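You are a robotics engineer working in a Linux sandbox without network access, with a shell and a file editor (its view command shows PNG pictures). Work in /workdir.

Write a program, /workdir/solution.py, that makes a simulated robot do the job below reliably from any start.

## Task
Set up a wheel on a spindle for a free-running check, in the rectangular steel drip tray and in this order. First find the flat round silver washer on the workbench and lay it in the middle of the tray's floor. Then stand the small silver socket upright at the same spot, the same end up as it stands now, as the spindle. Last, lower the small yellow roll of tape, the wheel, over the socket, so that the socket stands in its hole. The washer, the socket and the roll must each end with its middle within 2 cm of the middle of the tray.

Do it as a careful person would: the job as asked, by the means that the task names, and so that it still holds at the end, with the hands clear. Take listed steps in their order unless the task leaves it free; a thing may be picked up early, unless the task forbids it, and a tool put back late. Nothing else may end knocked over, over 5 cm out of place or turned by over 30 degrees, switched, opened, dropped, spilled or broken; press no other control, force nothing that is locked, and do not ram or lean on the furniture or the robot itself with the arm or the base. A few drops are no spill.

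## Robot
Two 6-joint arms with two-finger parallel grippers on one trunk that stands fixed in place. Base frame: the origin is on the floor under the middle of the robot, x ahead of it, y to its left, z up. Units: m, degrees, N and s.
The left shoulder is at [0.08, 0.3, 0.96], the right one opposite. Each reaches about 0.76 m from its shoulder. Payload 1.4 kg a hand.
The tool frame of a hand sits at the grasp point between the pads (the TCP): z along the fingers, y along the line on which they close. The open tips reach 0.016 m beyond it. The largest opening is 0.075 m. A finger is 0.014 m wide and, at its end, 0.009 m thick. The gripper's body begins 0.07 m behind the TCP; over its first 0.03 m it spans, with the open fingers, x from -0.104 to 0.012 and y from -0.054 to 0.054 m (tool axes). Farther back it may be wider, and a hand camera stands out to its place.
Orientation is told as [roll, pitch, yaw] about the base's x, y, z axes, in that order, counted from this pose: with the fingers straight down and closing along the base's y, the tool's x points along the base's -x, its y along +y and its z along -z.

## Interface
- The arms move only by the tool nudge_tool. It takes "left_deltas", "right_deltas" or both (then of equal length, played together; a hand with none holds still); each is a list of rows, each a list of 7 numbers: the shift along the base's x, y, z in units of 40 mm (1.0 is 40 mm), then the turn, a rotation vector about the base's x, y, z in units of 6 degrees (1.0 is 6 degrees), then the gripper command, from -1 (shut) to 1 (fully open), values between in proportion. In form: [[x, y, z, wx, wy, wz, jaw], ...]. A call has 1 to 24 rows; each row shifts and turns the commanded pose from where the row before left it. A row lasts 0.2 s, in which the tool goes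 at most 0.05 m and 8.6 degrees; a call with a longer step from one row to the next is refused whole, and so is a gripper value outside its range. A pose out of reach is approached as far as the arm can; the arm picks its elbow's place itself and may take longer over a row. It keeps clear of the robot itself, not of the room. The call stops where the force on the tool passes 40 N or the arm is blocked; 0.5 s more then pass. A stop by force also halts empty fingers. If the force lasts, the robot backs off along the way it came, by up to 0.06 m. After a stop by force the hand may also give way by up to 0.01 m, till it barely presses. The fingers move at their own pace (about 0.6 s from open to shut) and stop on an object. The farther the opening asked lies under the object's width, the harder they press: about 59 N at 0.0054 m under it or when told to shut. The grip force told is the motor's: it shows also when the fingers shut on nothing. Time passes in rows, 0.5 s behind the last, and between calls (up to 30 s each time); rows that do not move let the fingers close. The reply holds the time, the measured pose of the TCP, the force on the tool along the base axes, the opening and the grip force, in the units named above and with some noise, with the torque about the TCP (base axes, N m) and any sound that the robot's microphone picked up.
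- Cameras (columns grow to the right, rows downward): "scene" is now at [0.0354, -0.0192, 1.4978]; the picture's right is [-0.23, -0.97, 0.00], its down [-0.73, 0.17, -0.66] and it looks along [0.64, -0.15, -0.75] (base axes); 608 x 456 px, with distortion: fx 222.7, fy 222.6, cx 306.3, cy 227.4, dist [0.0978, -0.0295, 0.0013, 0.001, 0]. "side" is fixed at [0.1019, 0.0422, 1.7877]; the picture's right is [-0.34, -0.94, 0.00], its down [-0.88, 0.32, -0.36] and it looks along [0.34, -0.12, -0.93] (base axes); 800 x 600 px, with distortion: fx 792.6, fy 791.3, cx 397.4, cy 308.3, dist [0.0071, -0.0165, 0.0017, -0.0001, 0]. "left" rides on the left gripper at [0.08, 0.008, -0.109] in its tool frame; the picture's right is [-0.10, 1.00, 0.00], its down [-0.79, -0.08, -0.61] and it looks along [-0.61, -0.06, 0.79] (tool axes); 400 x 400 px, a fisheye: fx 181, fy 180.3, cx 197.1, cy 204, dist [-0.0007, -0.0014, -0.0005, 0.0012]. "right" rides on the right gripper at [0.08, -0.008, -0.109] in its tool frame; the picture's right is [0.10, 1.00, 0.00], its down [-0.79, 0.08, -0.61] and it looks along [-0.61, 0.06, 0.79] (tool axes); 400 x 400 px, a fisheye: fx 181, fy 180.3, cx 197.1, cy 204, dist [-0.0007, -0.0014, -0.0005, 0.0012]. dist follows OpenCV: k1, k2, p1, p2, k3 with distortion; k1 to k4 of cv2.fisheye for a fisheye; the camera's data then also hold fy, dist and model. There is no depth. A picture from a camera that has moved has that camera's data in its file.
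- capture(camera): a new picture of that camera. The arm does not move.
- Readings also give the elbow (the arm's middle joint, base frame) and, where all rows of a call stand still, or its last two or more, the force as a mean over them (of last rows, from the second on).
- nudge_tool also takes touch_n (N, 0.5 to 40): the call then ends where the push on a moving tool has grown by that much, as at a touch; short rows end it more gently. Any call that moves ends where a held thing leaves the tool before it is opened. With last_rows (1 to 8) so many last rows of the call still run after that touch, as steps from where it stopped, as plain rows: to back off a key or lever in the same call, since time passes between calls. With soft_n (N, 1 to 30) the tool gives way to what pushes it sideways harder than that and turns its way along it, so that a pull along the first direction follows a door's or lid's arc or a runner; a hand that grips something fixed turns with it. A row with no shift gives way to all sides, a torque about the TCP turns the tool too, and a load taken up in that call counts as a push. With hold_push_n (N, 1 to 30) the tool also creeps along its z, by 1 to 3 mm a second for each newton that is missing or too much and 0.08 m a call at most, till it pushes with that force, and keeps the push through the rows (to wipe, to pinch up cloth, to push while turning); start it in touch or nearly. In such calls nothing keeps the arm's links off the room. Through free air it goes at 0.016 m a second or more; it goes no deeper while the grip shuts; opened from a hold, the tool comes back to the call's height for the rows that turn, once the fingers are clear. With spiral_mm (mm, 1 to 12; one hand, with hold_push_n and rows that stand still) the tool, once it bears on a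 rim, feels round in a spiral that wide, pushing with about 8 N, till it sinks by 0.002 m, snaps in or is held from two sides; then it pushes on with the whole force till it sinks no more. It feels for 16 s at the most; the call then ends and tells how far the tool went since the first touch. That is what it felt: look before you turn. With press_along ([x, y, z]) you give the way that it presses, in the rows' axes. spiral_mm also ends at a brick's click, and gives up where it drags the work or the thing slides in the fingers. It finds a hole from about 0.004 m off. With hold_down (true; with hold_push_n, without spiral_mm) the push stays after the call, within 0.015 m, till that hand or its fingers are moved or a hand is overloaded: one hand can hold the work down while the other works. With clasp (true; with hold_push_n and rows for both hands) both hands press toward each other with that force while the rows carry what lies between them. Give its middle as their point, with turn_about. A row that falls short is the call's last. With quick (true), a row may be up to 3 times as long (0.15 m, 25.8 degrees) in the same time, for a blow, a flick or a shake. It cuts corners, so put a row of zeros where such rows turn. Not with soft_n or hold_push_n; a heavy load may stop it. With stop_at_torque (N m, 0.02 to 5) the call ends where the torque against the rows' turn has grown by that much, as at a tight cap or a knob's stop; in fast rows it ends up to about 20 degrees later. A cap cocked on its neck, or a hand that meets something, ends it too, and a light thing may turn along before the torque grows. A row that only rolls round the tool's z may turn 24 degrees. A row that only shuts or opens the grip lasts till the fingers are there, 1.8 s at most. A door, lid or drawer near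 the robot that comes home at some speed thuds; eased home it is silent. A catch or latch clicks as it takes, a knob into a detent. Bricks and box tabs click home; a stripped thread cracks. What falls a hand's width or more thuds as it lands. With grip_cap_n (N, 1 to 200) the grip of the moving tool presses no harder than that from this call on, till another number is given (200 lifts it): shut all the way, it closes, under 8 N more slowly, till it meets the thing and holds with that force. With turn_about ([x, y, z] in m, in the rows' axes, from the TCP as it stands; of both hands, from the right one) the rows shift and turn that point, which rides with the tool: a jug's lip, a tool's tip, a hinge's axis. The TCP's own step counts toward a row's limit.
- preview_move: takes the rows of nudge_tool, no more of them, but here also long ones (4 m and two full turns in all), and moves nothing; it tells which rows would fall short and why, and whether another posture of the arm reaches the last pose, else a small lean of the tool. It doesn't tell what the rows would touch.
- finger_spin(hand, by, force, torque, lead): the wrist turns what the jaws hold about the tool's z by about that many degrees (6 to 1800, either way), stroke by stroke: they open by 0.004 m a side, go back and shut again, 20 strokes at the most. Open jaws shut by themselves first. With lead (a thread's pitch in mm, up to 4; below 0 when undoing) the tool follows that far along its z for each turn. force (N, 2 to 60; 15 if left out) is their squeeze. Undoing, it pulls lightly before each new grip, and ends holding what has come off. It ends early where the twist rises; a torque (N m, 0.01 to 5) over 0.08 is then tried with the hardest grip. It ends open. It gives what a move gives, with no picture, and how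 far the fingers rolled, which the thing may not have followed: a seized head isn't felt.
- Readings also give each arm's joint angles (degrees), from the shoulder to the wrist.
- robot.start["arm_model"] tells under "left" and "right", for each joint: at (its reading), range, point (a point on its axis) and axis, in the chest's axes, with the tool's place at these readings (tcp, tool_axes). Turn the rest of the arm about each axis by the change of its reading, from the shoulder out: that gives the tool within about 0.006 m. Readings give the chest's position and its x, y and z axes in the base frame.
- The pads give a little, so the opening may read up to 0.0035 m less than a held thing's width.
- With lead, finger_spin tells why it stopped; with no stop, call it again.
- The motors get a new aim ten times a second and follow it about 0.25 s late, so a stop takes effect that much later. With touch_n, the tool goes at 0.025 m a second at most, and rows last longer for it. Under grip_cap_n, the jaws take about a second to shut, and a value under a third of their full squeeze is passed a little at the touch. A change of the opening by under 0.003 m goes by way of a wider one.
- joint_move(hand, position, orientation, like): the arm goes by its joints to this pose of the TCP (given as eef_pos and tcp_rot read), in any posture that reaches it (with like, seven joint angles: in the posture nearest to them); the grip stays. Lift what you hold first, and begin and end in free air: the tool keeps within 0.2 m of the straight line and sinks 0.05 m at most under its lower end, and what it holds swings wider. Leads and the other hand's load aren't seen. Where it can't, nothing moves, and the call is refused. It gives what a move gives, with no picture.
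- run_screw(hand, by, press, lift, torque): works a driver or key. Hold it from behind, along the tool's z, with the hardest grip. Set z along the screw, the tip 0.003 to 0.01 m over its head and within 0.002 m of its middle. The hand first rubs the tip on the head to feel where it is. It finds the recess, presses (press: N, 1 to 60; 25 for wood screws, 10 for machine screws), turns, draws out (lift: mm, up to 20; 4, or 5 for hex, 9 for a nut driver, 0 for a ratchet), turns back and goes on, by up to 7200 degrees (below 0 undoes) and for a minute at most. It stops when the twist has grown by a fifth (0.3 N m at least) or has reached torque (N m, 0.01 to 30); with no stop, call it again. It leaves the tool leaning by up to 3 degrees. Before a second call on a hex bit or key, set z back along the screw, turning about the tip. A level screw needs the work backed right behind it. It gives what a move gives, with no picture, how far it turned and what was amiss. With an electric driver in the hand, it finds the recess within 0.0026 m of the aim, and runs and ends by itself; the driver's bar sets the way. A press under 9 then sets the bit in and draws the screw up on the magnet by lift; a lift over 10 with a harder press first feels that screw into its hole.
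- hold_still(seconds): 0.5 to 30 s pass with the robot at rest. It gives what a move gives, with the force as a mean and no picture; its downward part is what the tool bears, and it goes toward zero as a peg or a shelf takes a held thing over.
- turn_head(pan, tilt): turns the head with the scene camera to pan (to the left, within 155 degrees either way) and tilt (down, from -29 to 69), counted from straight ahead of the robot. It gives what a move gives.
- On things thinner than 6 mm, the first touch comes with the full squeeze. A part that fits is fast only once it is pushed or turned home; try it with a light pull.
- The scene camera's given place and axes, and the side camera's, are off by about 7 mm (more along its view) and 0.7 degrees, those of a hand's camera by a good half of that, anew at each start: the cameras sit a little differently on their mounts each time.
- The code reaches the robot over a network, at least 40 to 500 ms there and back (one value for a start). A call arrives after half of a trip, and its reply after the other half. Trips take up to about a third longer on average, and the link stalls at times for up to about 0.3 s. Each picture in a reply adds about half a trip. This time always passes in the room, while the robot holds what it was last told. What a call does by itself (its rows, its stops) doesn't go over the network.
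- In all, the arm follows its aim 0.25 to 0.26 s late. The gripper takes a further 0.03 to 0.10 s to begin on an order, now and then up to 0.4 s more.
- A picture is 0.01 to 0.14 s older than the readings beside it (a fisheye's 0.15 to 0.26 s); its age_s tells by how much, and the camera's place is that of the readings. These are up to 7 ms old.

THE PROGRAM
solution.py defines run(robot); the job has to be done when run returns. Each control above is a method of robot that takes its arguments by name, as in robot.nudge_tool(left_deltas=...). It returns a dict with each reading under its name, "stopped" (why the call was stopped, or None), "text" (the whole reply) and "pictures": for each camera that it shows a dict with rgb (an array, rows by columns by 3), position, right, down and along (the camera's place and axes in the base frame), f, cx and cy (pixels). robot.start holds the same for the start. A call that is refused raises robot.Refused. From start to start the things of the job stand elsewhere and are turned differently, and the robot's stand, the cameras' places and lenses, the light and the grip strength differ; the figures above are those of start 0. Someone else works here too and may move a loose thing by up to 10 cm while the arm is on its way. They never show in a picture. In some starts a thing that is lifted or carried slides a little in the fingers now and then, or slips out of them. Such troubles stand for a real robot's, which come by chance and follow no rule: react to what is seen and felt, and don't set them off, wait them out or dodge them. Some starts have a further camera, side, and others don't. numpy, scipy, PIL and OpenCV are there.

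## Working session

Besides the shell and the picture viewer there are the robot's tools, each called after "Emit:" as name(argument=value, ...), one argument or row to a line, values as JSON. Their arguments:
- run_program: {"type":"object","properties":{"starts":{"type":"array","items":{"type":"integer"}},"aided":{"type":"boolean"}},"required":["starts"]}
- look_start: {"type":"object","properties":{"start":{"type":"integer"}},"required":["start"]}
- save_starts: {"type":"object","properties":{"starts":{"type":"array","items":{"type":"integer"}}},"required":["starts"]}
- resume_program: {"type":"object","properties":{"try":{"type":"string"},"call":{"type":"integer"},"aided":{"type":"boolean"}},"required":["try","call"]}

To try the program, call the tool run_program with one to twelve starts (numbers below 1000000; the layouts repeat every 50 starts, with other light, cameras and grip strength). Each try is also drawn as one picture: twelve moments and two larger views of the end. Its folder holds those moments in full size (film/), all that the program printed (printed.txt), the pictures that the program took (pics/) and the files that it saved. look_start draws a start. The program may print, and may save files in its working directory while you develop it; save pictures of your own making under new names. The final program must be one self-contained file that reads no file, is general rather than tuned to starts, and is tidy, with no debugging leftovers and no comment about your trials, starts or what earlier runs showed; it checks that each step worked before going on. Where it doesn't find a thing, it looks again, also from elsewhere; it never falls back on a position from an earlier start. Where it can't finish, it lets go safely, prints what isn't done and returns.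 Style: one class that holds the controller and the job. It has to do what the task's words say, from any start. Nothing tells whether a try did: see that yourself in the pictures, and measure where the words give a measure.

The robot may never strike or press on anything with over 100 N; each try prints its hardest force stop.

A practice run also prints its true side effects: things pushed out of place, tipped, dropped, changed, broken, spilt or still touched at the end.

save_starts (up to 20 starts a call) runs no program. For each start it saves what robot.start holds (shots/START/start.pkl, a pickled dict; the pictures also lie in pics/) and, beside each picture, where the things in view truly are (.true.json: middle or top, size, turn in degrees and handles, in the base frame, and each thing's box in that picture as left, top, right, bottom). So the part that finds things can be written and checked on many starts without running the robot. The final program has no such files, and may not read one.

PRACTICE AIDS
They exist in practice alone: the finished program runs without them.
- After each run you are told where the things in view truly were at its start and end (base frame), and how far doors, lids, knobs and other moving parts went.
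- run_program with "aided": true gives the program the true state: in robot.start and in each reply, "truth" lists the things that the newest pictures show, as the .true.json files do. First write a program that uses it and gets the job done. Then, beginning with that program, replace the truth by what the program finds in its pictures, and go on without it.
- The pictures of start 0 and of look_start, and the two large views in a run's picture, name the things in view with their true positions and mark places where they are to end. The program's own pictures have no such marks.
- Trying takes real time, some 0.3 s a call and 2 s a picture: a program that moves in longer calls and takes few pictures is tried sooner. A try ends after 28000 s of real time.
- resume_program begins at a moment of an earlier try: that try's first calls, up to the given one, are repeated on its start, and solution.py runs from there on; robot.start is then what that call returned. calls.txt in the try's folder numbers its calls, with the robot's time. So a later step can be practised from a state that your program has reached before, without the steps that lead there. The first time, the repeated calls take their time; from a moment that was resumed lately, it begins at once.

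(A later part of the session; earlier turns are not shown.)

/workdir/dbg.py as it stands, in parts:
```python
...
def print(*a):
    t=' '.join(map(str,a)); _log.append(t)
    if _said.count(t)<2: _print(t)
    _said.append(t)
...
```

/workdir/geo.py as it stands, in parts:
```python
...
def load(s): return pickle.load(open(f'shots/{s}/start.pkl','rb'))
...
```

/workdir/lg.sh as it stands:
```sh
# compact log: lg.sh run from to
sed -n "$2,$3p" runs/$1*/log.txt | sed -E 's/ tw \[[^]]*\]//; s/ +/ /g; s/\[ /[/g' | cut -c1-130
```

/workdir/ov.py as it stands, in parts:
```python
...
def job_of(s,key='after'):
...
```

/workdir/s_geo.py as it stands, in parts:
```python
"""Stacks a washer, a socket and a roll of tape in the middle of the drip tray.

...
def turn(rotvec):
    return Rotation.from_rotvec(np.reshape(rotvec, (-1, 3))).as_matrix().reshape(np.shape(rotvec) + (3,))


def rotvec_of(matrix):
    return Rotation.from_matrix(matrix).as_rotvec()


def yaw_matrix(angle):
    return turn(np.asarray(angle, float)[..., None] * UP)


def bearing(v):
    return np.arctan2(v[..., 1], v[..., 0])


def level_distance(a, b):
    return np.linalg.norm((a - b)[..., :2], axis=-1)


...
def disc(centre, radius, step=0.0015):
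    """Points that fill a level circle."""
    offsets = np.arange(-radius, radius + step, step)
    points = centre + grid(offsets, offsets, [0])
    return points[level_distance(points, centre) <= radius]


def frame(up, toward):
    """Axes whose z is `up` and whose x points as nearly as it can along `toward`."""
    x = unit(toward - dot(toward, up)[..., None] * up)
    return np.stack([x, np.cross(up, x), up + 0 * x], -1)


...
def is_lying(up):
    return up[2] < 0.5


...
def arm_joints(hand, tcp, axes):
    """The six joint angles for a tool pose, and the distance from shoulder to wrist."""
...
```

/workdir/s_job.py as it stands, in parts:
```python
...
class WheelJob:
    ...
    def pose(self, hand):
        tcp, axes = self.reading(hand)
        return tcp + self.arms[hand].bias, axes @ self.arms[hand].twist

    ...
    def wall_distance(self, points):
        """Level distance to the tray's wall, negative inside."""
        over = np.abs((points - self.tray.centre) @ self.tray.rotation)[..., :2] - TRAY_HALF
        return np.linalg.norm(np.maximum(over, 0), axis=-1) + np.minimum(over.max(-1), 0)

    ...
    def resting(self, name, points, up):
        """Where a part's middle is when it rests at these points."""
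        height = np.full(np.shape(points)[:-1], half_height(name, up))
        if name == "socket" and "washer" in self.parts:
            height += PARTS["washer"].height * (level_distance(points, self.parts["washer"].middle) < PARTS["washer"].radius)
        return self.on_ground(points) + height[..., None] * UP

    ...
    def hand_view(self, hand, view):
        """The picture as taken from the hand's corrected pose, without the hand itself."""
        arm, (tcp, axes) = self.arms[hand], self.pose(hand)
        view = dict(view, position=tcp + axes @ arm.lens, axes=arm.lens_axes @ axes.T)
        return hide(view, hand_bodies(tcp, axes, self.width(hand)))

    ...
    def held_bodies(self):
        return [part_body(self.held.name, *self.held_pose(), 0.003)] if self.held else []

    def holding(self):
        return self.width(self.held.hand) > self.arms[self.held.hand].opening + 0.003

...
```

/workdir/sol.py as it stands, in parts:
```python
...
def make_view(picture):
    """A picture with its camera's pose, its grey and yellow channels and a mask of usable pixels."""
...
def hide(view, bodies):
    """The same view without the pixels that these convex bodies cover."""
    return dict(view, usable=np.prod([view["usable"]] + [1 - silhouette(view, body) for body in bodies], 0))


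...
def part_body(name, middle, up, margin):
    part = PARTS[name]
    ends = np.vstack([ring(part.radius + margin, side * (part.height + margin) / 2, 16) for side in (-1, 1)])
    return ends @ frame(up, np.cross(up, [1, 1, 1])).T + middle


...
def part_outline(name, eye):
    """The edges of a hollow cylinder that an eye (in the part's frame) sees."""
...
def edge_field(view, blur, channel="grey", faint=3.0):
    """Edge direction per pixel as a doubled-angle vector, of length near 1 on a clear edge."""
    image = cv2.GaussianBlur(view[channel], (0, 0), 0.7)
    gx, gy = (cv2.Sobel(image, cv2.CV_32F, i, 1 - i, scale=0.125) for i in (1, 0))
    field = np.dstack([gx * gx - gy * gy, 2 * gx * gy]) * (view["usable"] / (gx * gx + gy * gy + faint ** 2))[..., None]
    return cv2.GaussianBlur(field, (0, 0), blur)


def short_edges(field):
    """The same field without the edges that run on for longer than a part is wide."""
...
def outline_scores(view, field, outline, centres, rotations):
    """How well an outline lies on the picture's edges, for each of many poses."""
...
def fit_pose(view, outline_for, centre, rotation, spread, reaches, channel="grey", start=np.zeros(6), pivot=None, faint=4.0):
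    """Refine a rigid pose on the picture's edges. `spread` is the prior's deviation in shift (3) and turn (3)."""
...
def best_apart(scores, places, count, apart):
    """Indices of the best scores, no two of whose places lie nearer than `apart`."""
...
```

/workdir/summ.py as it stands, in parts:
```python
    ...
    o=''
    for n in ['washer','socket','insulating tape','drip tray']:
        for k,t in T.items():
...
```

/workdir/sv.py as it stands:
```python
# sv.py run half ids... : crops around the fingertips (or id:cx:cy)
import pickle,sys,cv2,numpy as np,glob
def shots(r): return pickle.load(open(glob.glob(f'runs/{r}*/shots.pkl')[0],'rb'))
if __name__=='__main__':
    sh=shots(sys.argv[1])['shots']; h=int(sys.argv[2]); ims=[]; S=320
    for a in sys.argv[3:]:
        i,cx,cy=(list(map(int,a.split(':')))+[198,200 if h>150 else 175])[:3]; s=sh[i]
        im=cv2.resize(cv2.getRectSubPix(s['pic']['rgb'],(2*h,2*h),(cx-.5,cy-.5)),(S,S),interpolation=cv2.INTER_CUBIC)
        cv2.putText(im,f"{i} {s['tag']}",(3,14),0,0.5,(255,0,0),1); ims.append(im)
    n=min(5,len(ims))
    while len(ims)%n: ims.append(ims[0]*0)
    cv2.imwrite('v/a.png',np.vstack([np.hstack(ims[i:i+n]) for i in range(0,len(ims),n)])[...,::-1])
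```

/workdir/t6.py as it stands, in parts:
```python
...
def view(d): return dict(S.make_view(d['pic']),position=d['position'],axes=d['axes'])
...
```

View /workdir/runs/022_start22/film.png

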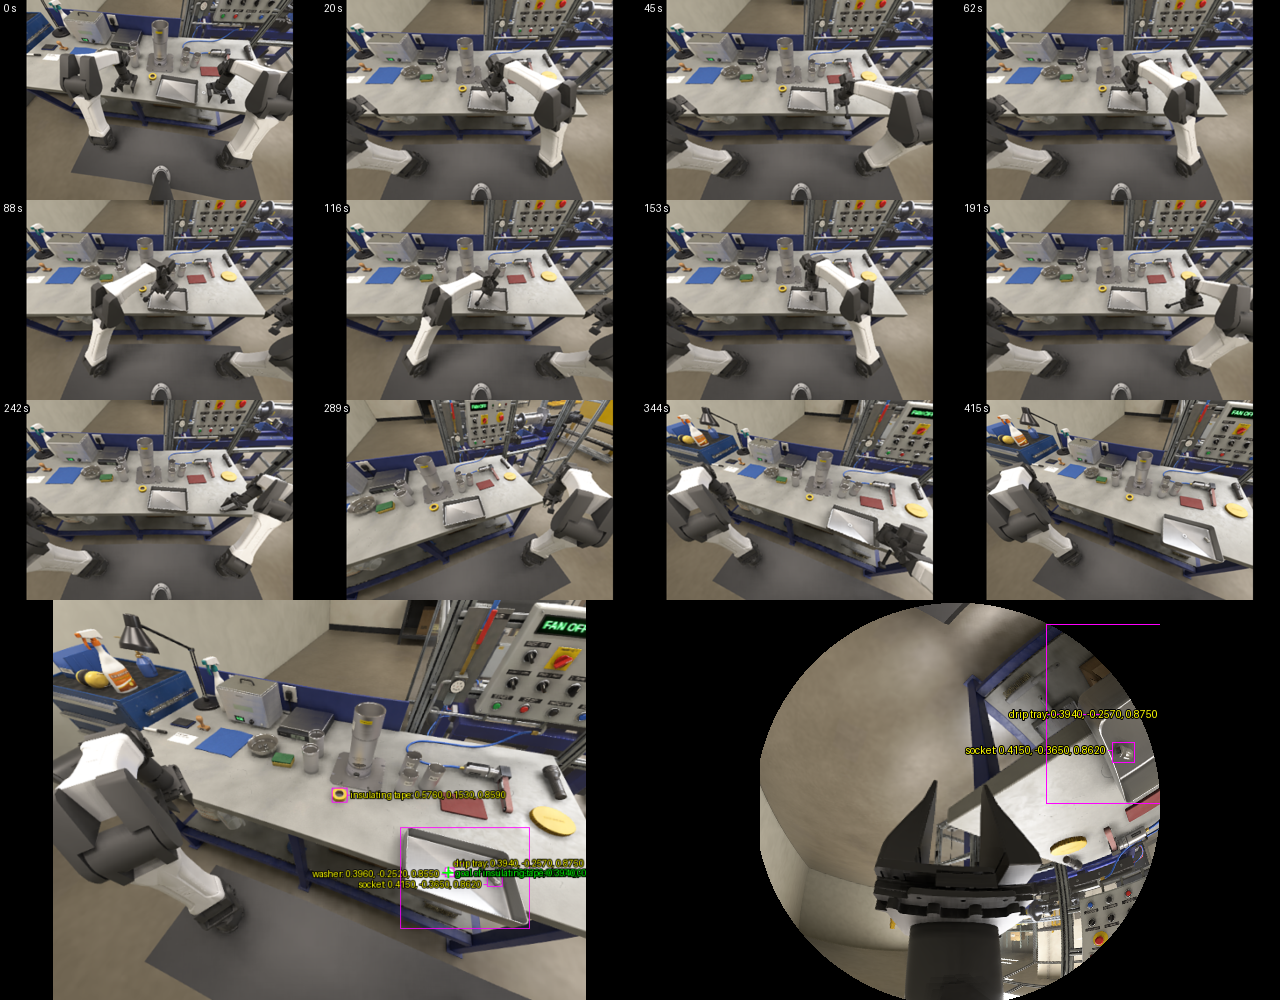

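```bash
cd /workdir; cat > jm.py <<'E'
import pickle,glob,numpy as np,sol as S
from scipy.spatial.transform import Rotation
np.set_printoptions(precision=1,suppress=True,linewidth=200,sign=' ',floatmode='fixed')
def jac(h,tcp,A):
    t=np.vstack([np.zeros(6),1e-4*np.eye(6)]); a=S.arm_joints(h,tcp+t[:,:3],S.turn(t[:,3:])@A)[0]
    return (a[1:]-a[0]).T/1e-4,a[0]
D=[]
for f in sorted(glob.glob('runs/0[12]*/shots.pkl')):
    if int(f[5:8])<16: continue
    try: d=pickle.load(open(f,'rb'))['shots']
    except Exception: continue
    for i,s in enumerate(d):
        h=s['cam']
        if h=='scene' or 'after' not in s or s['doubt']!=0.001: continue
        a=s['after']['arms'][h]; st=s['st']
        tcp=np.array(st[h+'_eef_pos']); A=Rotation.from_euler('xyz',st[h+'_tcp_rot'],degrees=True).as_matrix()@S.FINGERS_DOWN
        D.append(dict(run=f[5:-10],i=i,h=h,tcp=tcp,A=A,bias=a.bias,twist=a.twist,tray=s['after']['tray'].centre))
pickle.dump(D,open('jm.pkl','wb')); print(len(D))
E
python3 jm.py; cat > jm2.py <<'E'
import pickle,numpy as np,sol as S
np.set_printoptions(precision=1,suppress=True,linewidth=200,sign=' ',floatmode='fixed')
def jac(h,tcp,A):
    t=np.vstack([np.zeros(6),1e-4*np.eye(6)]); a=S.arm_joints(h,tcp+t[:,:3],S.turn(t[:,3:])@A)[0]
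    return (a[1:]-a[0]).T/1e-4,a[0]
D=pickle.load(open('jm.pkl','rb'))
for d in D:
    d['Ji'],d['q']=jac(d['h'],d['tcp'],d['A']); d['e']=np.r_[d['bias'],S.rotvec_of(d['A']@d['twist']@d['A'].T)]
    d['lean']=np.degrees(np.arctan2(-d['A'][2,0],-d['A'][2,2]))
P=[(a,b) for i,a in enumerate(D) for b in D[i+1:i+40] if a['run']==b['run'] and a['h']==b['h'] and np.allclose(a['tray'],b['tray']) and a['tcp'][2]>.93 and b['tcp'][2]>.93]
for lab,sel in (('lean>20',lambda a,b:abs(a['lean']-b['lean'])>20),('swing>.5',lambda a,b:np.abs(a['q']-b['q']).max()>.5),('small',lambda a,b:.1<np.abs(a['q']-b['q']).max()<.5)):
    Q=[(a,b) for a,b in P if sel(a,b)]; print(lab,len(Q))
    def rep(n,f):
        r=np.array([b['e']-f(a,b) for a,b in Q])*([1e3]*3+[57.3]*3); print('  ',n.ljust(10),'rms',np.sqrt((r**2).mean(0)),'p95',np.percentile(abs(r),95,axis=0),'max',abs(r).max(0))
    def lev(L):
        L=np.array(L)
        return lambda a,b: np.r_[a['bias']-a['A']@(a['twist']-np.eye(3))@L+b['A']@(a['twist']-np.eye(3))@L, S.rotvec_of(b['A']@a['twist']@b['A'].T)]
    for z in (0,.1,.17,.24): rep(f'lever {z}',lev([.044*(z>0),0,z]))
    rep('joint',lambda a,b:np.linalg.solve(b['Ji'],a['Ji']@a['e']))
    for s0 in (.004,.008):
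      def mix(a,b):
        H=lambda d:np.c_[np.linalg.inv(d['Ji']),np.vstack([np.eye(3),np.zeros((3,3))])]
        C=np.diag(np.r_[np.radians([1,1,1,2,2,2]),[s0]*3]**2); R=np.diag(np.r_[[.002]*3,[.008]*3]**2)
        return H(b)@C@H(a).T@np.linalg.solve(H(a)@C@H(a).T+R,a['e'])
      rep(f'mix {s0}',mix)
E_=np.array([d['e'] for d in D])*([1e3]*3+[57.3]*3); print('abs',np.percentile(E_,[0,0.5,5,50,95,99.5,100],axis=0))
print('dq',np.percentile(np.degrees([d['Ji']@d['e'] for d in D if d['tcp'][2]>.93]),[0,0.5,5,50,95,99.5,100],axis=0))
E
python3 jm2.py
```

```text
1191
lean>20 657
   lever 0    rms [ 3.5  4.8  3.9  1.7  1.9  1.0] p95 [ 7.6  8.2  7.0  3.3  3.3  2.0] max [ 11.5  19.4  15.2   9.1   9.7   2.6]
   lever 0.1  rms [ 4.4  5.5  3.9  1.7  1.9  1.0] p95 [  8.2  10.3   7.7   3.3   3.3   2.0] max [ 17.0  29.8  14.5   9.1   9.7   2.6]
   lever 0.17 rms [ 6.1  6.8  5.0  1.7  1.9  1.0] p95 [ 11.7  13.3  10.0   3.3   3.3   2.0] max [ 29.1  37.5  27.2   9.1   9.7   2.6]
   lever 0.24 rms [ 8.2  8.7  6.6  1.7  1.9  1.0] p95 [ 15.8  14.3  12.3   3.3   3.3   2.0] max [ 41.3  45.2  39.8   9.1   9.7   2.6]
   joint      rms [ 6.6  7.6  6.1  1.3  1.6  1.1] p95 [ 14.0  15.3  12.2   2.1   3.6   1.7] max [ 21.7  33.7  25.9   7.4   6.5   4.9]
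   mix 0.004  rms [ 3.4  5.0  4.2  1.3  1.3  1.0] p95 [  7.5  10.7   8.5   1.9   2.3   1.6] max [ 12.8  23.2  16.0   7.4   6.0   4.6]
   mix 0.008  rms [ 2.6  4.4  4.3  1.3  1.3  1.0] p95 [ 5.5  8.8  8.9  2.1  2.2  1.7] max [ 10.9  18.9  15.0   7.6   6.1   4.9]
swing>.5 2192
   lever 0    rms [ 3.4  5.3  3.2  1.4  1.3  0.7] p95 [  7.0  10.9   6.4   3.2   2.3   1.6] max [ 14.8  30.1  17.5   9.1   9.7   3.0]
   lever 0.1  rms [ 3.8  5.0  3.1  1.4  1.3  0.7] p95 [  7.7  10.2   6.2   3.2   2.3   1.6] max [ 17.0  29.8  16.6   9.1   9.7   3.0]
   lever 0.17 rms [ 4.7  5.6  3.5  1.4  1.3  0.7] p95 [  9.3  10.8   7.0   3.2   2.3   1.6] max [ 29.1  37.5  27.2   9.1   9.7   3.0]
   lever 0.24 rms [ 5.8  6.6  4.2  1.4  1.3  0.7] p95 [ 11.3  11.8   8.5   3.2   2.3   1.6] max [ 41.3  45.2  39.8   9.1   9.7   3.0]
   joint      rms [ 6.7  6.6  5.8  1.1  1.1  0.7] p95 [ 14.4  13.5  11.5   1.8   1.9   1.3] max [ 33.3  33.7  25.9   7.4   6.5   4.9]
   mix 0.004  rms [ 4.0  4.5  3.2  1.0  0.9  0.7] p95 [ 8.3  9.1  6.2  1.7  1.5  1.2] max [ 14.0  23.2  16.0   7.4   6.0   4.6]
   mix 0.008  rms [ 3.2  4.0  3.2  1.0  0.9  0.7] p95 [ 6.7  7.6  6.3  1.6  1.5  1.2] max [ 12.8  18.9  15.0   7.6   6.1   4.9]
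small 1168
   lever 0    rms [ 2.1  2.8  2.3  0.7  0.5  0.4] p95 [ 4.7  5.5  5.4  1.6  1.1  0.7] max [ 10.2  14.4  11.2   7.5   2.4   1.7]
   lever 0.1  rms [ 2.0  2.7  1.9  0.7  0.5  0.4] p95 [ 4.1  5.3  4.3  1.6  1.1  0.7] max [  9.7  14.1   8.3   7.5   2.4   1.7]
   lever 0.17 rms [ 2.0  2.8  1.8  0.7  0.5  0.4] p95 [ 4.2  5.8  4.0  1.6  1.1  0.7] max [  8.6  13.9   7.5   7.5   2.4   1.7]
   lever 0.24 rms [ 2.1  3.1  1.7  0.7  0.5  0.4] p95 [ 4.6  6.7  3.7  1.6  1.1  0.7] max [  9.2  13.7   8.0   7.5   2.4   1.7]
   joint      rms [ 2.8  3.2  2.5  0.5  0.4  0.4] p95 [ 6.3  7.8  5.4  0.9  0.9  0.7] max [ 14.1  14.6  11.7   7.1   1.7   1.7]
   mix 0.004  rms [ 2.2  2.5  1.8  0.6  0.5  0.4] p95 [ 4.6  5.0  3.9  0.9  1.0  0.7] max [  7.9  14.2   7.4   7.2   1.8   1.5]
   mix 0.008  rms [ 1.7  2.3  1.8  0.5  0.4  0.4] p95 [ 3.6  4.5  3.7  0.8  0.9  0.7] max [  8.4  13.6   7.7   7.2   1.7   1.5]
abs [[-23.0 -33.4 -23.6  -7.3  -9.3  -2.8]
 [-13.2 -22.9 -19.1  -5.2  -5.5  -2.7]
 [ -7.4 -13.0 -11.6  -4.4  -4.0  -2.0]
 [  1.4   0.8  -1.1   0.0   0.1   0.4]
 [ 12.4  14.3   6.9   3.1   3.9   4.0]
 [ 15.1  20.3  11.2   4.6   6.6   4.6]
 [ 18.6  22.7  24.6   7.1   6.7   7.6]]
dq [[ -5.3 -12.3 -13.0 -13.6  -5.1 -11.8]
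 [ -4.3  -8.7 -12.1 -10.6  -4.7  -7.0]
 [ -1.9  -5.0  -7.5  -6.5  -2.6  -4.7]
 [  0.0   0.6  -0.7   0.7   0.2  -0.3]
 [  1.8   5.0   7.8   6.7   3.1   2.6]
 [  2.9   6.9  15.7   8.2   5.3   4.1]
 [  3.6   7.4  18.8  13.1   6.6   4.9]]
```

```bash
cd /workdir; cat ov.py; grep -E "#(2[4-9]|3[0-9]) " runs/022_start22/log.txt | sed -E 's/ +/ /g' | cut -c1-140
```

```text
# ov.py scale run ids... : full pictures with the believed tray / parts drawn in
import sys,cv2,copy,numpy as np
from types import SimpleNamespace as NS
from sv import shots
import sol as S
def job_of(s,key='after'):
    j=S.WheelJob.__new__(S.WheelJob); st=copy.deepcopy(s.get(key) or s['before'])
    if 'spots' in st:
        st['parts']={n:NS(middle=p+S.PARTS[n].height/2*S.UP,up=S.UP,sure=True) for n,p in st.pop('spots').items() if p is not None}
        st['ruled_out']={n:[] for n in S.PARTS}
    j.__dict__.update(st); j.readings=s['st']
    if j.held and not hasattr(j.held,'up'):
        j.held.up=S.UP@j.pose(j.held.hand)[1]; j.held.offset=j.held.offset+j.held.up*S.PARTS[j.held.name].height/2; j.parts.pop(j.held.name)
    return j
def dots(im,uv,k,col):
    for p in uv: cv2.circle(im,tuple(np.round(((p+.5)*k-.5)*8).astype(int).clip(-1e5,1e5).astype(int).tolist()),8,col,-1,cv2.LINE_AA,3)
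def part_px(v,n,m,up):
    F=S.frame(up,v['position']-m); return S.project(v,S.part_outline(n,(v['position']-m)@F)['points']@F.T+m)
def drawn(s,k,key='after'):
    j=job_of(s,key); v=S.make_view(s['pic'])
    im=cv2.resize(s['pic']['rgb'],None,fx=k,fy=k,interpolation=cv2.INTER_CUBIC)
    if s['cam'] in j.arms:
        v=j.hand_view(s['cam'],v); t=j.tray
        o=S.tray_outline((v['position']-t.centre)@t.rotation); P=o['points']@t.rotation.T+t.centre
        dots(im,S.project(v,P[o['weight']==1]),k,(255,0,0))
        for n,p in j.parts.items(): dots(im,part_px(v,n,p.middle,p.up)[::3],k,(0,255,0))
        if j.held: dots(im,part_px(v,j.held.name,*j.held_pose())[::3],k,(0,200,255))
    return im
if __name__=='__main__':
    k,H=(list(map(float,sys.argv[1].split(':')))+[0])[:2]; ims=[]
    for a in sys.argv[2:]:
        if '_' in a: r=a; sh=shots(r)['shots']; continue
        im=drawn(sh[int(a)],k); im=im[int((175-H)*k):int((175+H)*k),int((198-H)*k):int((198+H)*k)].copy() if H else im; cv2.putText(im,f"{r} {a} {sh[int(a)]['tag']}",(3,14),0,0.5,(255,255,0),1); ims.append(im)
    n=min(len(ims),int(1650/ims[0].shape[1]))
    while len(ims)%n: ims.append(ims[0]*0)
    cv2.imwrite('v/a.png',np.vstack([np.hstack(ims[i:i+n]) for i in range(0,len(ims),n)])[...,::-1])
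[100] #24 r [ 389.5 -447.9 946.8] b [ -0.0 -17.1 -11.5] tw [ 4.3 3.7 -3.7] w 18.5 tray 0.00 0.00 
[102] #25 r [ 391.6 -448.3 890.0] b [ -0.0 -17.1 -11.5] tw [ 4.3 3.7 -3.7] w 18.5 tray 0.00 0.00 
[116] #26 r [ 388.9 -449.9 950.6] b [ -0.0 -17.1 -11.5] tw [ 4.3 3.7 -3.7] w 38.5 tray 0.00 0.00 
[119] #27 r [ 395.1 -454.1 943.1] b [ -0.0 -17.1 -5.6] tw [ 4.3 3.7 -3.7] w 38.5 tray 0.94 0.24 
[123] #28 r [ 366.1 -442.0 953.0] b [ -3.9 -10.8 -10.9] tw [-0.7 5.1 1.5] w 38.5 tray 0.80 0.84 
[126] #29 r [ 377.0 -457.6 944.1] b [ -3.9 -10.8 -11.0] tw [-0.7 5.1 1.5] w 38.5 tray 0.70 0.29 
[128] #30 r [ 386.5 -452.9 896.6] b [ -3.9 -10.8 -10.0] tw [-0.7 5.1 1.5] w 38.5 tray 0.88 0.18 
[138] #31 r [ 383.1 -452.0 867.4] b [ -3.9 -10.8 2.8] tw [-0.7 5.1 1.5] w 38.2 tray 0.00 0.00 TOUCH 5.7
[141] #32 r [ 387.5 -457.6 946.5] b [ -3.9 -10.8 2.8] tw [-0.7 5.1 1.5] w 18.1 tray 0.71 0.25 
[144] #33 r [457.8 -53.4 961.0] b [ -3.9 -10.8 2.8] tw [-0.7 5.1 1.5] w 15.9 tray 0.50 0.81 
[151] #35 r [457.6 -49.2 960.8] b [ -3.9 -10.8 2.8] tw [-0.7 5.1 1.5] w 16.0 tray 0.50 0.83 
[158] #37 r [467.8 -70.8 983.2] b [ 7.2 -28.1 24.6] tw [ 1.5 4.4 -4.8] w 16.0 tray 0.78 0.63 
[200] #38 r [ 356.1 -333.7 939.1] b [ 7.2 -28.1 24.6] tw [ 1.5 4.4 -4.8] w 37.8 tray 0.40 0.72 
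```

```bash
cd /workdir; python3 ov.py 1.35 022_start22 27 28 29 33 35 37
```

```text
(no output)
```

View /workdir/v/a.png

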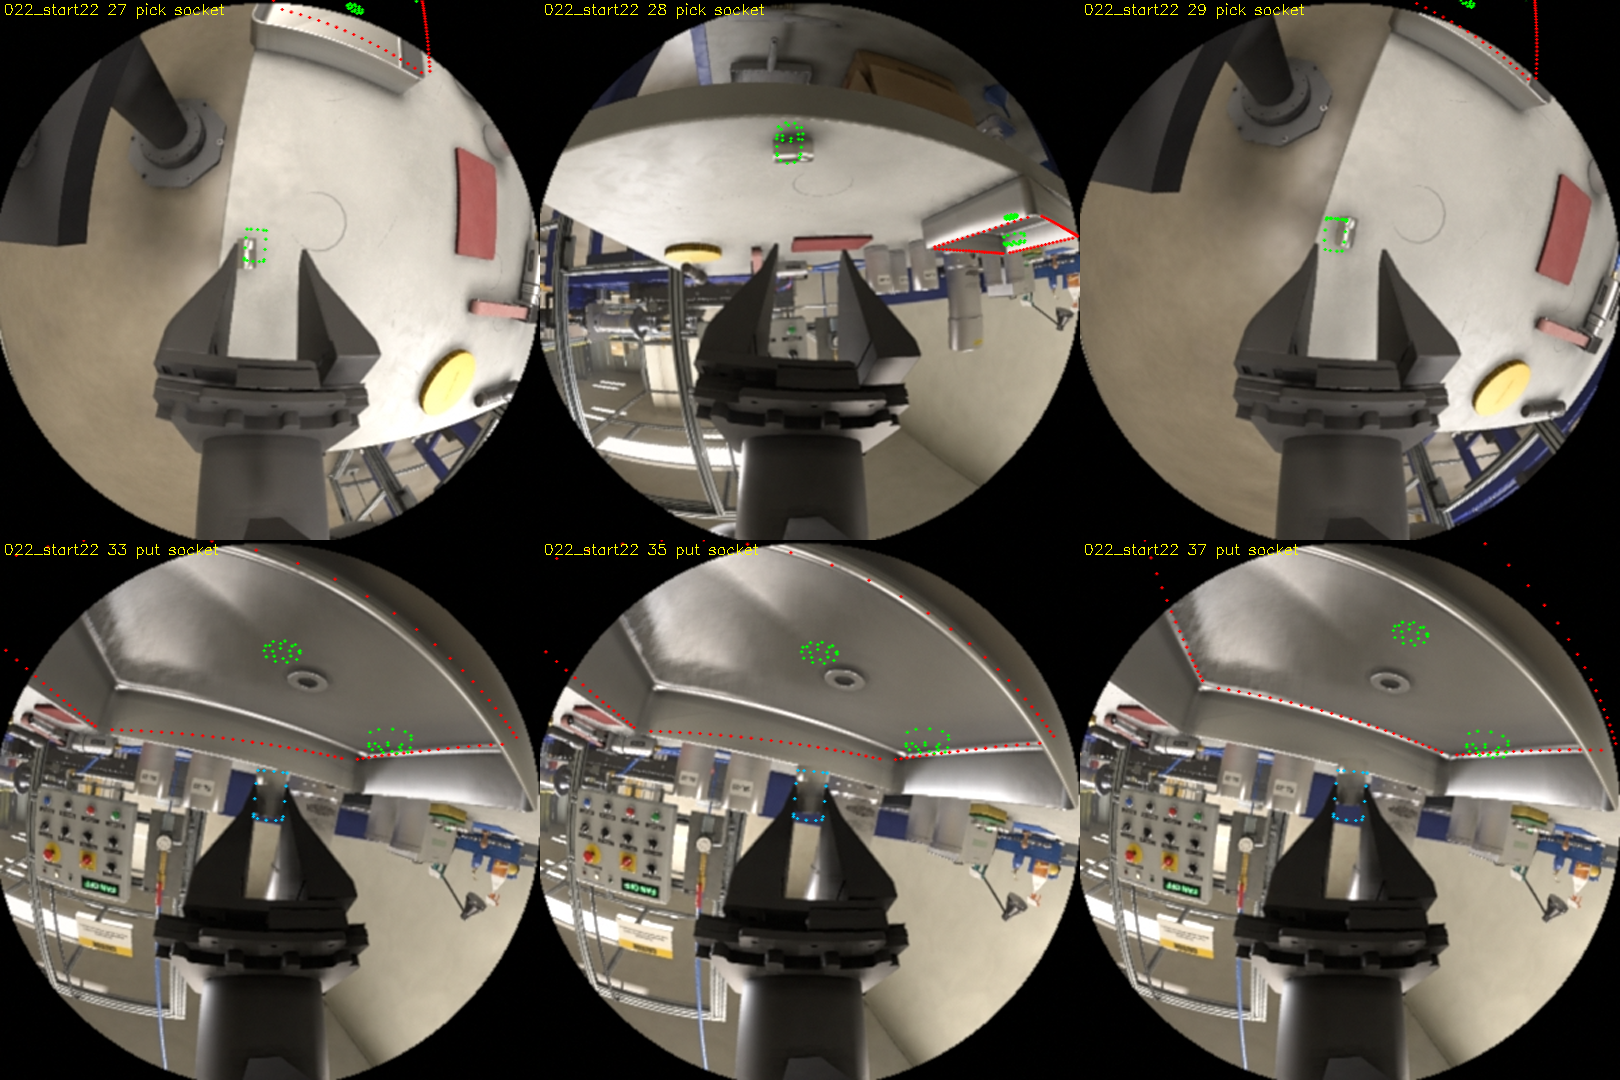

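```bash
cd /workdir; sh lg.sh 022_start35 1 300 | cut -c1-135 | awk '/dropped/{f=1} f' | head -48; echo; sh lg.sh 022_start38 1 300 | cut -c1-135 | awk '/dropped/{f=1} f' | head -60
```

```text
dropped socket 155.0
[75] #18 l [461.1 -39.9 960.8] b [0.7 16.7 -3.0] w 38.3 tray 0.89 0.70 
[75] socket r0.015 q 0.10 0.13 0.33 0.38 0.39 0.59 [435.9 -31.0 863.0] LYING -175 (0.21) err [-0.5 1.3 1.0] tilt 90
[75] route socket right cost 30.8 head/lean 5/52 -98/-32 RELAY [420.0 -420.0 864.0]
[79] #19 r [422.7 -34.1 947.6] b [-6.6 13.8 8.1] w 38.4 tray 0.90 0.99 
[79] socket r0.04 q 0.25 0.25 0.27 0.23 0.25 0.31 NONE [435.9 -31.0 863.0] LYING -175 (0.21) err [-0.5 1.3 1.0] tilt 90
Setback: the socket is not where it was expected.
[83] survey tray [476.1 -45.0 850.0] 98.2
[83] tape [424.0 268.0 859.5] err [-2.0 2.2 0.5] tilt 0
[83] socket [415.0 -29.0 868.0] err [-25.1 2.1 6.0] tilt 90
[83] route socket right cost 1.0 head/lean 7/24 31/24 tray
[87] #21 r [419.0 -27.7 954.8] b [-0.7 14.6 4.6] w 38.4 tray 0.88 0.87 
[87] socket r0.04 q 0.38 0.37 0.44 0.38 0.37 0.48 [439.9 -30.6 863.0] LYING -178 (0.22) err [-0.1 0.5 1.0] tilt 90
[87] route socket right cost 31.5 head/lean 2/52 57/-32 RELAY [420.0 -450.0 864.0]
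[90] #22 r [429.3 -31.3 954.5] b [-3.0 14.2 7.8] w 38.4 tray 0.91 0.98 
[90] socket r0.04 q 0.25 0.24 0.34 0.22 0.26 0.34 NONE [439.9 -30.6 863.0] LYING -178 (0.22) err [-0.1 0.5 1.0] tilt 90
Setback: the socket is not where it was expected.
[94] survey tray [469.3 -54.5 850.0] 98.5
[94] tape [424.0 268.0 859.5] err [6.6 12.0 0.5] tilt 0
[94] socket [415.0 -32.0 868.0] err [-18.2 8.8 6.0] tilt 90
[94] route socket right cost 0.2 head/lean 27/20 31/20 tray
[97] #24 r [408.2 -42.3 954.1] b [-7.0 5.3 4.1] w 38.4 tray 0.91 0.83 
[97] socket r0.04 q 0.27 0.35 0.36 0.30 0.35 0.36 NONE [415.0 -32.0 868.0] err [-18.2 8.8 6.0] tilt 90
Setback: the socket is not where it was expected.
[101] survey tray [472.4 -46.2 850.0] 98.3
[101] tape [424.0 268.0 859.5] err [2.2 3.4 0.5] tilt 0
[101] route socket left cost 1.5 head/lean -22/32 -50/32 tray
[105] #26 l [415.0 151.8 949.2] b [-3.1 13.8 -1.9] w 38.3 tray 0.80 0.86 
[105] tape r0.04 q 0.69 [423.2 268.3 859.5] err [1.3 3.7 0.5] tilt 0
[105] socket r0.04 q 0.10 0.13 0.11 0.25 0.28 0.38 NONE [422.4 153.8 864.0] err [-13.9 186.2 2.0] tilt 90
Setback: the socket is not where it was expected.
[109] survey tray [476.1 -44.9 850.0] 98.2
[109] socket [466.0 -302.0 864.0] err [25.9 -271.0 2.0] tilt 90
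[109] route socket right cost 0.2 head/lean -0/24 31/24 tray
[113] #28 r [472.0 -296.0 951.3] b [0.1 9.1 4.1] w 38.4 tray 0.88 0.59 
[113] socket r0.04 q 0.23 0.25 0.25 0.23 0.25 0.26 NONE [466.0 -302.0 864.0] err [25.9 -271.0 2.0] tilt 90
Setback: the socket is not where it was expected.
[117] survey tray [468.5 -55.1 850.0] 98.4
[117] route socket left cost 2.4 head/lean -27/36 -11/36 tray
[121] #30 l [560.3 139.7 958.5] b [-6.7 7.4 -0.1] w 38.3 tray 0.86 0.58 
[121] socket r0.04 q 0.09 0.11 0.32 0.27 0.33 0.38 NONE [568.5 144.9 864.0] err [136.1 186.3 2.0] tilt 90
Setback: the socket is not where it was expected.
[125] survey tray [472.4 -45.9 850.0] 98.3
[125] route socket right cost 0.5 head/lean 6/28 32/28 tray
[129] #32 r [570.1 -247.1 954.7] b [-0.7 9.4 3.2] w 38.4 tray 0.87 0.44 
[129] socket r0.04 q 0.09 0.08 0.11 0.26 0.28 0.39 NONE [572.4 -245.9 864.0] err [136.1 -213.8 2.0] tilt 90
Setback: the socket is not where it was expected.
[133] survey tray [476.0 -45.2 850.0] 98.2

dropped socket 237.0
[72] #15 r [477.1 -135.2 953.5] b [7.6 8.2 1.4] w 37.4 tray 0.88 0.92 
[72] socket r0.015 q 0.10 0.12 0.23 0.34 0.37 0.39 NONE [482.0 -133.0 870.5] err [24.6 18.0 8.5] tilt 90
[75] survey tray [491.0 -126.6 850.0] 101.9
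[75] socket [406.0 247.0 864.0] err [-55.0 403.6 2.0] tilt 90
[75] route socket right cost 10.3 head/lean 38/52 12/48 tray
[80] #17 r [399.4 242.6 952.3] b [7.6 8.2 1.4] w 37.4 tray 0.00 0.00 
[80] tape r0.04 q 0.66 [440.4 270.7 859.5] err [-5.9 13.3 0.5] tilt 0
[80] socket r0.04 q 0.25 0.35 0.35 0.38 0.51 0.39 [472.6 292.0 864.0] err [11.6 448.5 2.0] tilt 90
[80] route socket left cost 15.2 head/lean 29/12 -30/12 RELAY [420.0 90.0 864.0]
[85] #18 l [416.7 -22.9 966.9] b [12.4 14.9 -4.4] w 74.9 tray 0.83 0.85 
[85] route socket left cost 15.2 head/lean 29/12 -30/12 RELAY [420.0 90.0 864.0]
[88] #19 l [471.5 294.9 960.8] b [12.4 14.9 -4.4] w 37.7 tray 0.00 0.00 
[88] tape r0.04 q 0.70 [445.4 270.2 859.5] err [-1.0 12.7 0.5] tilt 0
[88] socket r0.04 q 0.24 0.21 0.30 0.17 0.19 0.20 NONE [472.6 292.0 864.0] err [11.6 448.5 2.0] tilt 90
Setback: the socket is not where it was expected.
[92] survey tray [484.5 -118.8 850.0] 101.7
[92] socket [412.0 238.0 864.0] err [-42.4 386.6 2.0] tilt 90
[92] route socket right cost 8.7 head/lean 47/48 13/44 tray
[97] #21 r [407.0 229.2 948.0] b [7.6 8.2 -11.5] w 37.4 tray 0.00 0.00 
[97] tape r0.04 q 0.69 [439.7 269.9 859.5] err [-1.8 4.4 0.5] tilt 0
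[97] socket r0.04 q 0.28 0.33 0.34 0.28 0.33 0.36 NONE [412.0 238.0 864.0] err [-42.4 386.6 2.0] tilt 90
Setback: the socket is not where it was expected.
[102] survey tray [487.4 -121.2 850.0] 101.8
[102] route socket left cost 7.5 head/lean -2/28 -30/28 RELAY [420.0 90.0 864.0]
[106] #23 l [582.8 279.8 956.2] b [12.4 14.9 -2.4] w 37.7 tray 0.98 0.03 
[106] socket r0.04 q 0.10 0.16 0.12 0.36 0.46 0.25 [691.8 179.9 864.0] err [234.5 331.0 2.0] tilt 90
[106] route socket left cost 10.7 head/lean -11/48 -5/48 tray
[109] #24 l [681.3 183.0 949.3] b [12.4 14.9 6.7] w 37.7 tray 0.00 0.00 
[109] socket r0.04 q 0.30 0.38 0.36 0.30 0.38 0.37 [681.9 177.0 864.0] err [224.6 328.0 2.0] tilt 90
[111] #25 l [674.0 178.3 901.4] b [12.4 14.9 -2.5] w 37.7 
[111] socket follow q 0.33 0.33 [695.8 176.6 864.0] err [238.5 327.6 2.0] tilt 90
[117] sink True at [4.6 -1.9 17.0] short [-0.5 5.4]
[118] #26 l [692.1 176.2 889.0] b [12.4 14.9 2.3] w 37.7 
[118] socket follow q 0.38 0.37 [677.7 178.7 864.0] err [220.4 329.8 2.0] tilt 90
[127] sink True at [2.6 0.3 14.1] short [7.2 5.7]
[128] #27 l [672.0 180.6 886.1] b [12.4 14.9 -4.4] w 37.7 
[128] socket follow q 0.40 0.41 [685.8 181.1 864.0] err [228.5 332.2 2.0] tilt 90
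[138] sink True at [4.2 -1.1 7.4] short [0.9 -3.6 4.1]
[139] #28 l [681.7 181.5 879.4] b [12.4 14.9 -7.2] w 37.7 
[139] socket follow q 0.39 0.39 [688.5 181.2 864.0] err [231.2 332.2 2.0] tilt 90
[149] sink True at [2.7 -1.7 10.0] short [3.8 2.0 3.2 2.1 5.1]
[150] #29 l [682.9 181.0 882.0] b [12.4 14.9 -4.3] w 37.7 
[150] socket follow q 0.39 0.39 [689.5 180.7 864.0] err [232.1 331.8 2.0] tilt 90
Setback: the fingers did not come down around the socket.
[152] route socket left cost 12.0 head/lean -31/48 -5/48 tray
[156] #30 l [683.0 186.2 943.1] b [13.8 15.3 -4.8] w 37.7 tray 0.85 0.38 
[156] socket r0.04 q 0.23 0.31 0.30 0.26 0.35 0.43 [679.9 107.6 859.0] LYING -127 (0.29) err [222.6 258.7 -3.0] tilt 90
[156] route socket left cost 64.9 head/lean -37/48 31/20 RELAY [450.0 450.0 864.0]
[159] #31 l [672.8 111.9 942.4] b [13.4 15.6 -6.8] w 47.9 tray 0.79 0.45 
[159] socket r0.04 q 0.25 0.31 0.31 0.29 0.45 0.31 [669.7 -21.7 864.0] err [212.4 129.3 2.0] tilt 90
[159] route socket right cost 15.0 head/lean 15/52 13/48 tray
[166] #32 r [658.1 -24.7 946.2] b [7.6 8.2 -10.8] w 37.4 tray 0.98 0.12 
[166] socket r0.04 q 0.28 0.36 0.27 0.31 0.37 0.25 [681.8 -34.0 864.0] err [224.5 117.1 2.0] tilt 90
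[169] #33 r [671.8 -35.5 904.9] b [7.6 8.2 -0.8] w 37.4 
[169] socket follow q [681.8 -34.0 864.0] err [224.5 117.1 2.0] tilt 90
[178] sink True at [5.3 2.6 5.0] short [-0.5 -3.4 0.1 2.8]
[179] #34 r [678.1 -33.7 876.4] b [7.6 8.2 -0.8] w 37.4 
[179] socket follow q [681.8 -34.0 864.0] err [224.5 117.1 2.0] tilt 90
[191] sink True at [3.3 2.5 4.9] short [3.4 1.5 3.7 0.0 2.3]
```

```bash
cd /workdir; python3 ov.py 2:100 022_start35 18 19 21 22 24 022_start38 15 17 23 24 30 31 32
```

```text
(no output)
```

View /workdir/v/a.png

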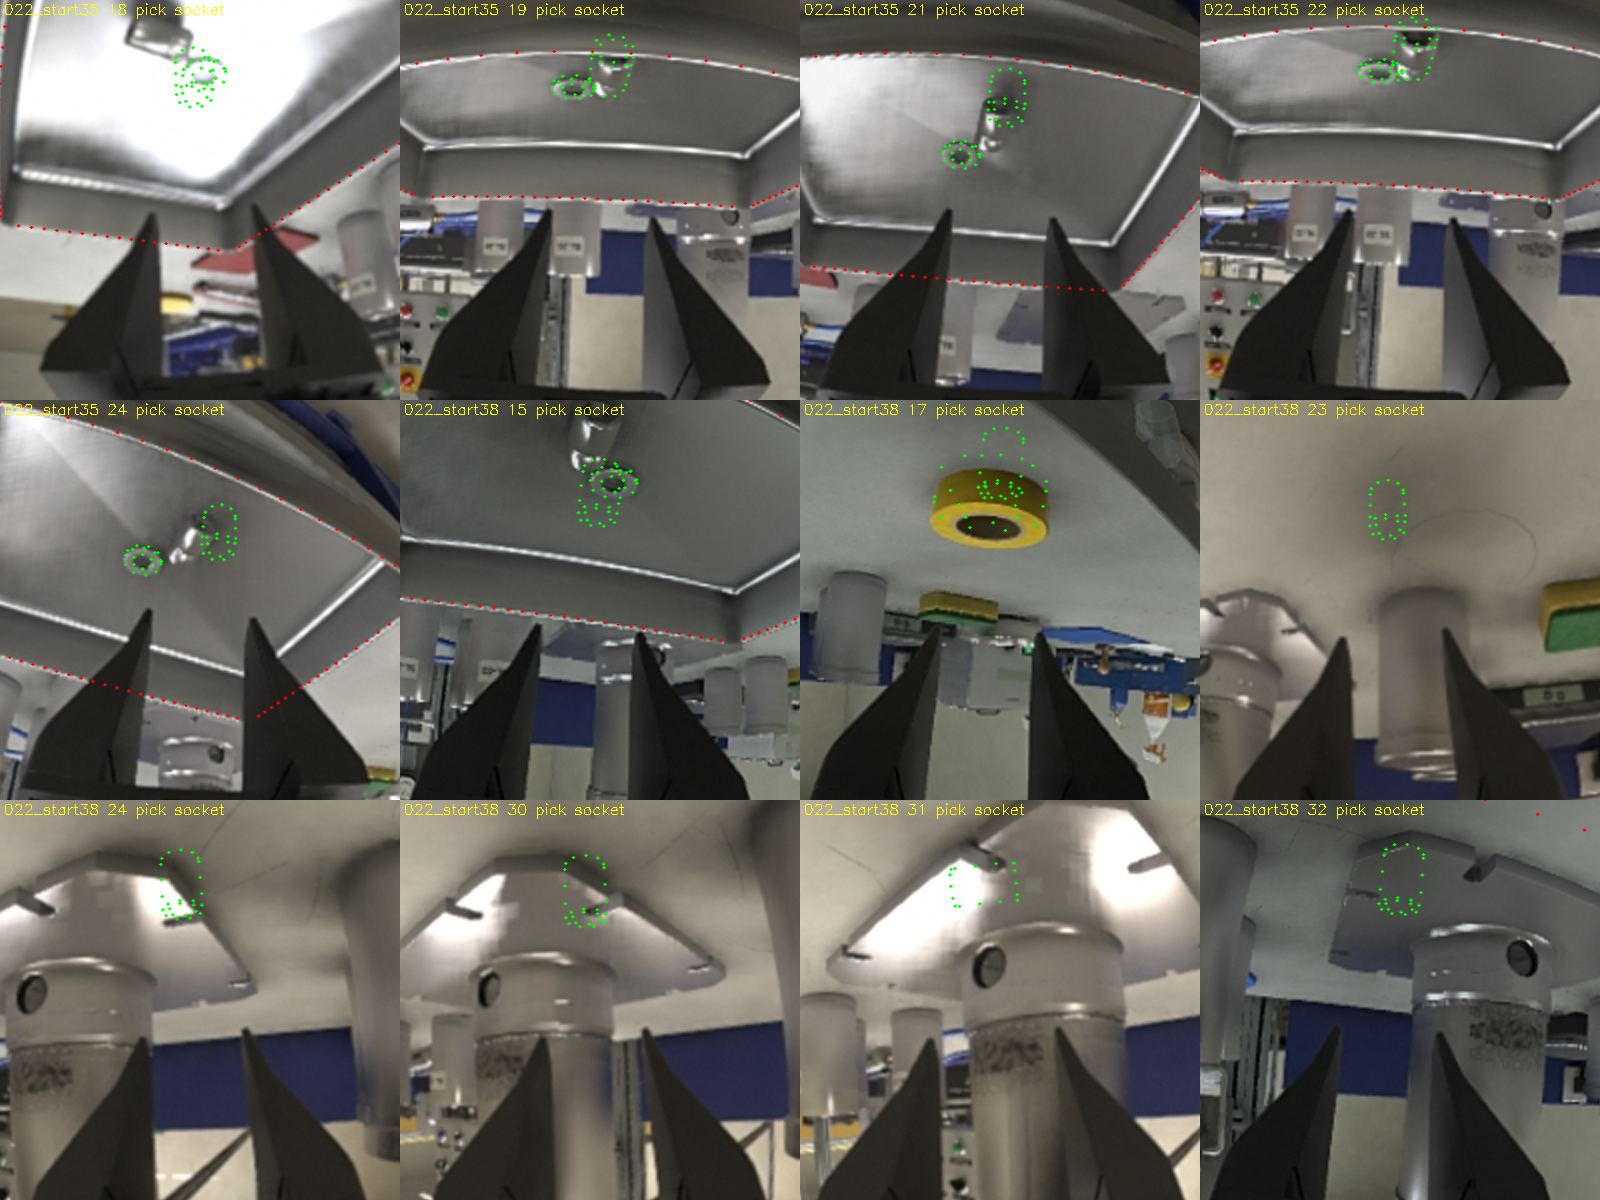

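```bash
cd /workdir; cat > cd1.py <<'E'
# candidates with features, from stored hover shots
import pickle,glob,sys,numpy as np,cv2,sol as S
from ov import job_of
TN={'washer':'washer','socket':'socket','tape':'insulating tape'}
def true_mid(j,s,last,name):
    t=[t for t in s['truth'] or [] if t['name']==TN[name]]; tr=last.get('drip tray')
    if not t or tr is None: return None,None
    t=t[0]; a=np.radians(tr['yaw']); b=S.bearing(j.tray.rotation[:,0]); d=(b-a+np.pi/2)%np.pi-np.pi/2
    return S.yaw_matrix(d)@(np.array(t['centre'])-[*tr.get('top',tr.get('centre'))[:2],.85])+j.tray.centre,t
def cands(view,name,middles,ups,field,n):
    eyes=view['position']-middles
    scores=np.array([S.outline_scores(view,field,S.part_outline(name,np.array([0.15,0,eyes.mean(0)@up])),middles,S.frame(up,eyes)) for up in ups])
    spread=[0.006]*3+[0.02,0.02,0.15 if S.is_lying(ups[0]) else 0.02]
    for i in S.best_apart(scores.max(0),middles,n,0.004):
        fit=S.fit_pose(view,lambda eye:S.part_outline(name,eye),middles[i],S.frame(ups[scores[:,i].argmax()],eyes[i]),spread,(1.5,1.5,1,1),'grey',faint=3)
        fit.score=scores[:,i].max(); fit.quality=(fit.score/max(fit.shown,0.7)+fit.support*min(fit.shown/0.6,1))/2
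        yield fit
out=[]
files=[f for f in sorted(glob.glob('runs/0[12]*/shots.pkl')) if int(f[5:8])>=16]
for f in files[int(sys.argv[1])::2]:
    try: d=pickle.load(open(f,'rb'))['shots']
    except Exception: continue
    last={}
    for i,s in enumerate(d):
        for t in s['truth'] or []: last[t['name']]=t
        h=s['cam']
        if h=='scene' or 'after' not in s: continue
        j=job_of(s); tcp,A=j.pose(h)
        if tcp[2]<0.93 or (j.held and j.holding() and 'put' not in s['tag']): continue
        v=j.hand_view(h,S.make_view(s['pic'])); v=S.hide(v,j.held_bodies())
        tm={n:true_mid(j,s,last,n) for n in TN}
        for name in('socket','washer'):
            if j.held and j.held.name==name: continue
            m,t=tm[name]
            close=m is not None and S.level_distance(m,tcp)<0.12 and m[2]<0.88
            lying=close and name=='socket' and 60<t.get('tilt',0)<120
            if not lying and (i*7+len(name))%4: continue
            if close and name=='washer' and tm['socket'][0] is not None and S.level_distance(m,tm['socket'][0])<0.015: continue
            oth=[S.part_body(o,tm[o][0],S.UP,0.003) for o in TN if o!=name and tm[o][0] is not None and not(close and S.level_distance(tm[o][0],m)<0.012)]
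            vv=S.hide(v,oth); field=S.short_edges(S.edge_field(vv,0.6))
            pts=S.disc(tcp,0.13,0.002); pts=pts[np.abs(j.wall_distance(pts))>0.006]
            scales=np.array([1.0] if s['doubt']<0.002 else [0.84,0.92,1,1.08,1.16])[:,None,None]
            C=[]
            for k,ups in enumerate([S.UPRIGHT,S.LEANING,S.LYING][:3 if name=='socket' else 1]):
                sets=[pts] if m is None else [pts[S.level_distance(pts,m)>0.035]]+([S.disc(m,0.03)] if close else [])
                for w,p in enumerate(sets):
                    if not w and s['doubt']>0.002: p=p[::3]
                    mid=(vv['position']+scales*(j.resting(name,p,ups[0])-vv['position'])).reshape(-1,3)
                    for fit in cands(vv,name,mid,ups,field,4): fit.k=k; fit.near=w; fit.wall=float(j.wall_distance(fit.centre)); C.append(fit)
            out.append(dict(run=f[5:-10],i=i,name=name,m=m if close else None,t=t,C=C,oth=oth,doubt=s['doubt']))
    print(f,len(out),flush=True); pickle.dump(out,open(f'cd{sys.argv[1]}.pkl','wb'))
E
export OMP_NUM_THREADS=1 OPENBLAS_NUM_THREADS=1; (python3 cd1.py 0 > cd0.log 2>&1 &); (python3 cd1.py 1 > cd1.log 2>&1 &); sleep 240; tail -n 3 cd0.log cd1.log
```

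```text
==> cd0.log <==
runs/017_start14/shots.pkl 35
runs/017_start16/shots.pkl 38
runs/017_start18/shots.pkl 44

==> cd1.log <==
runs/016_start30/shots.pkl 20
runs/016_start6/shots.pkl 30
runs/016_start8/shots.pkl 39
```

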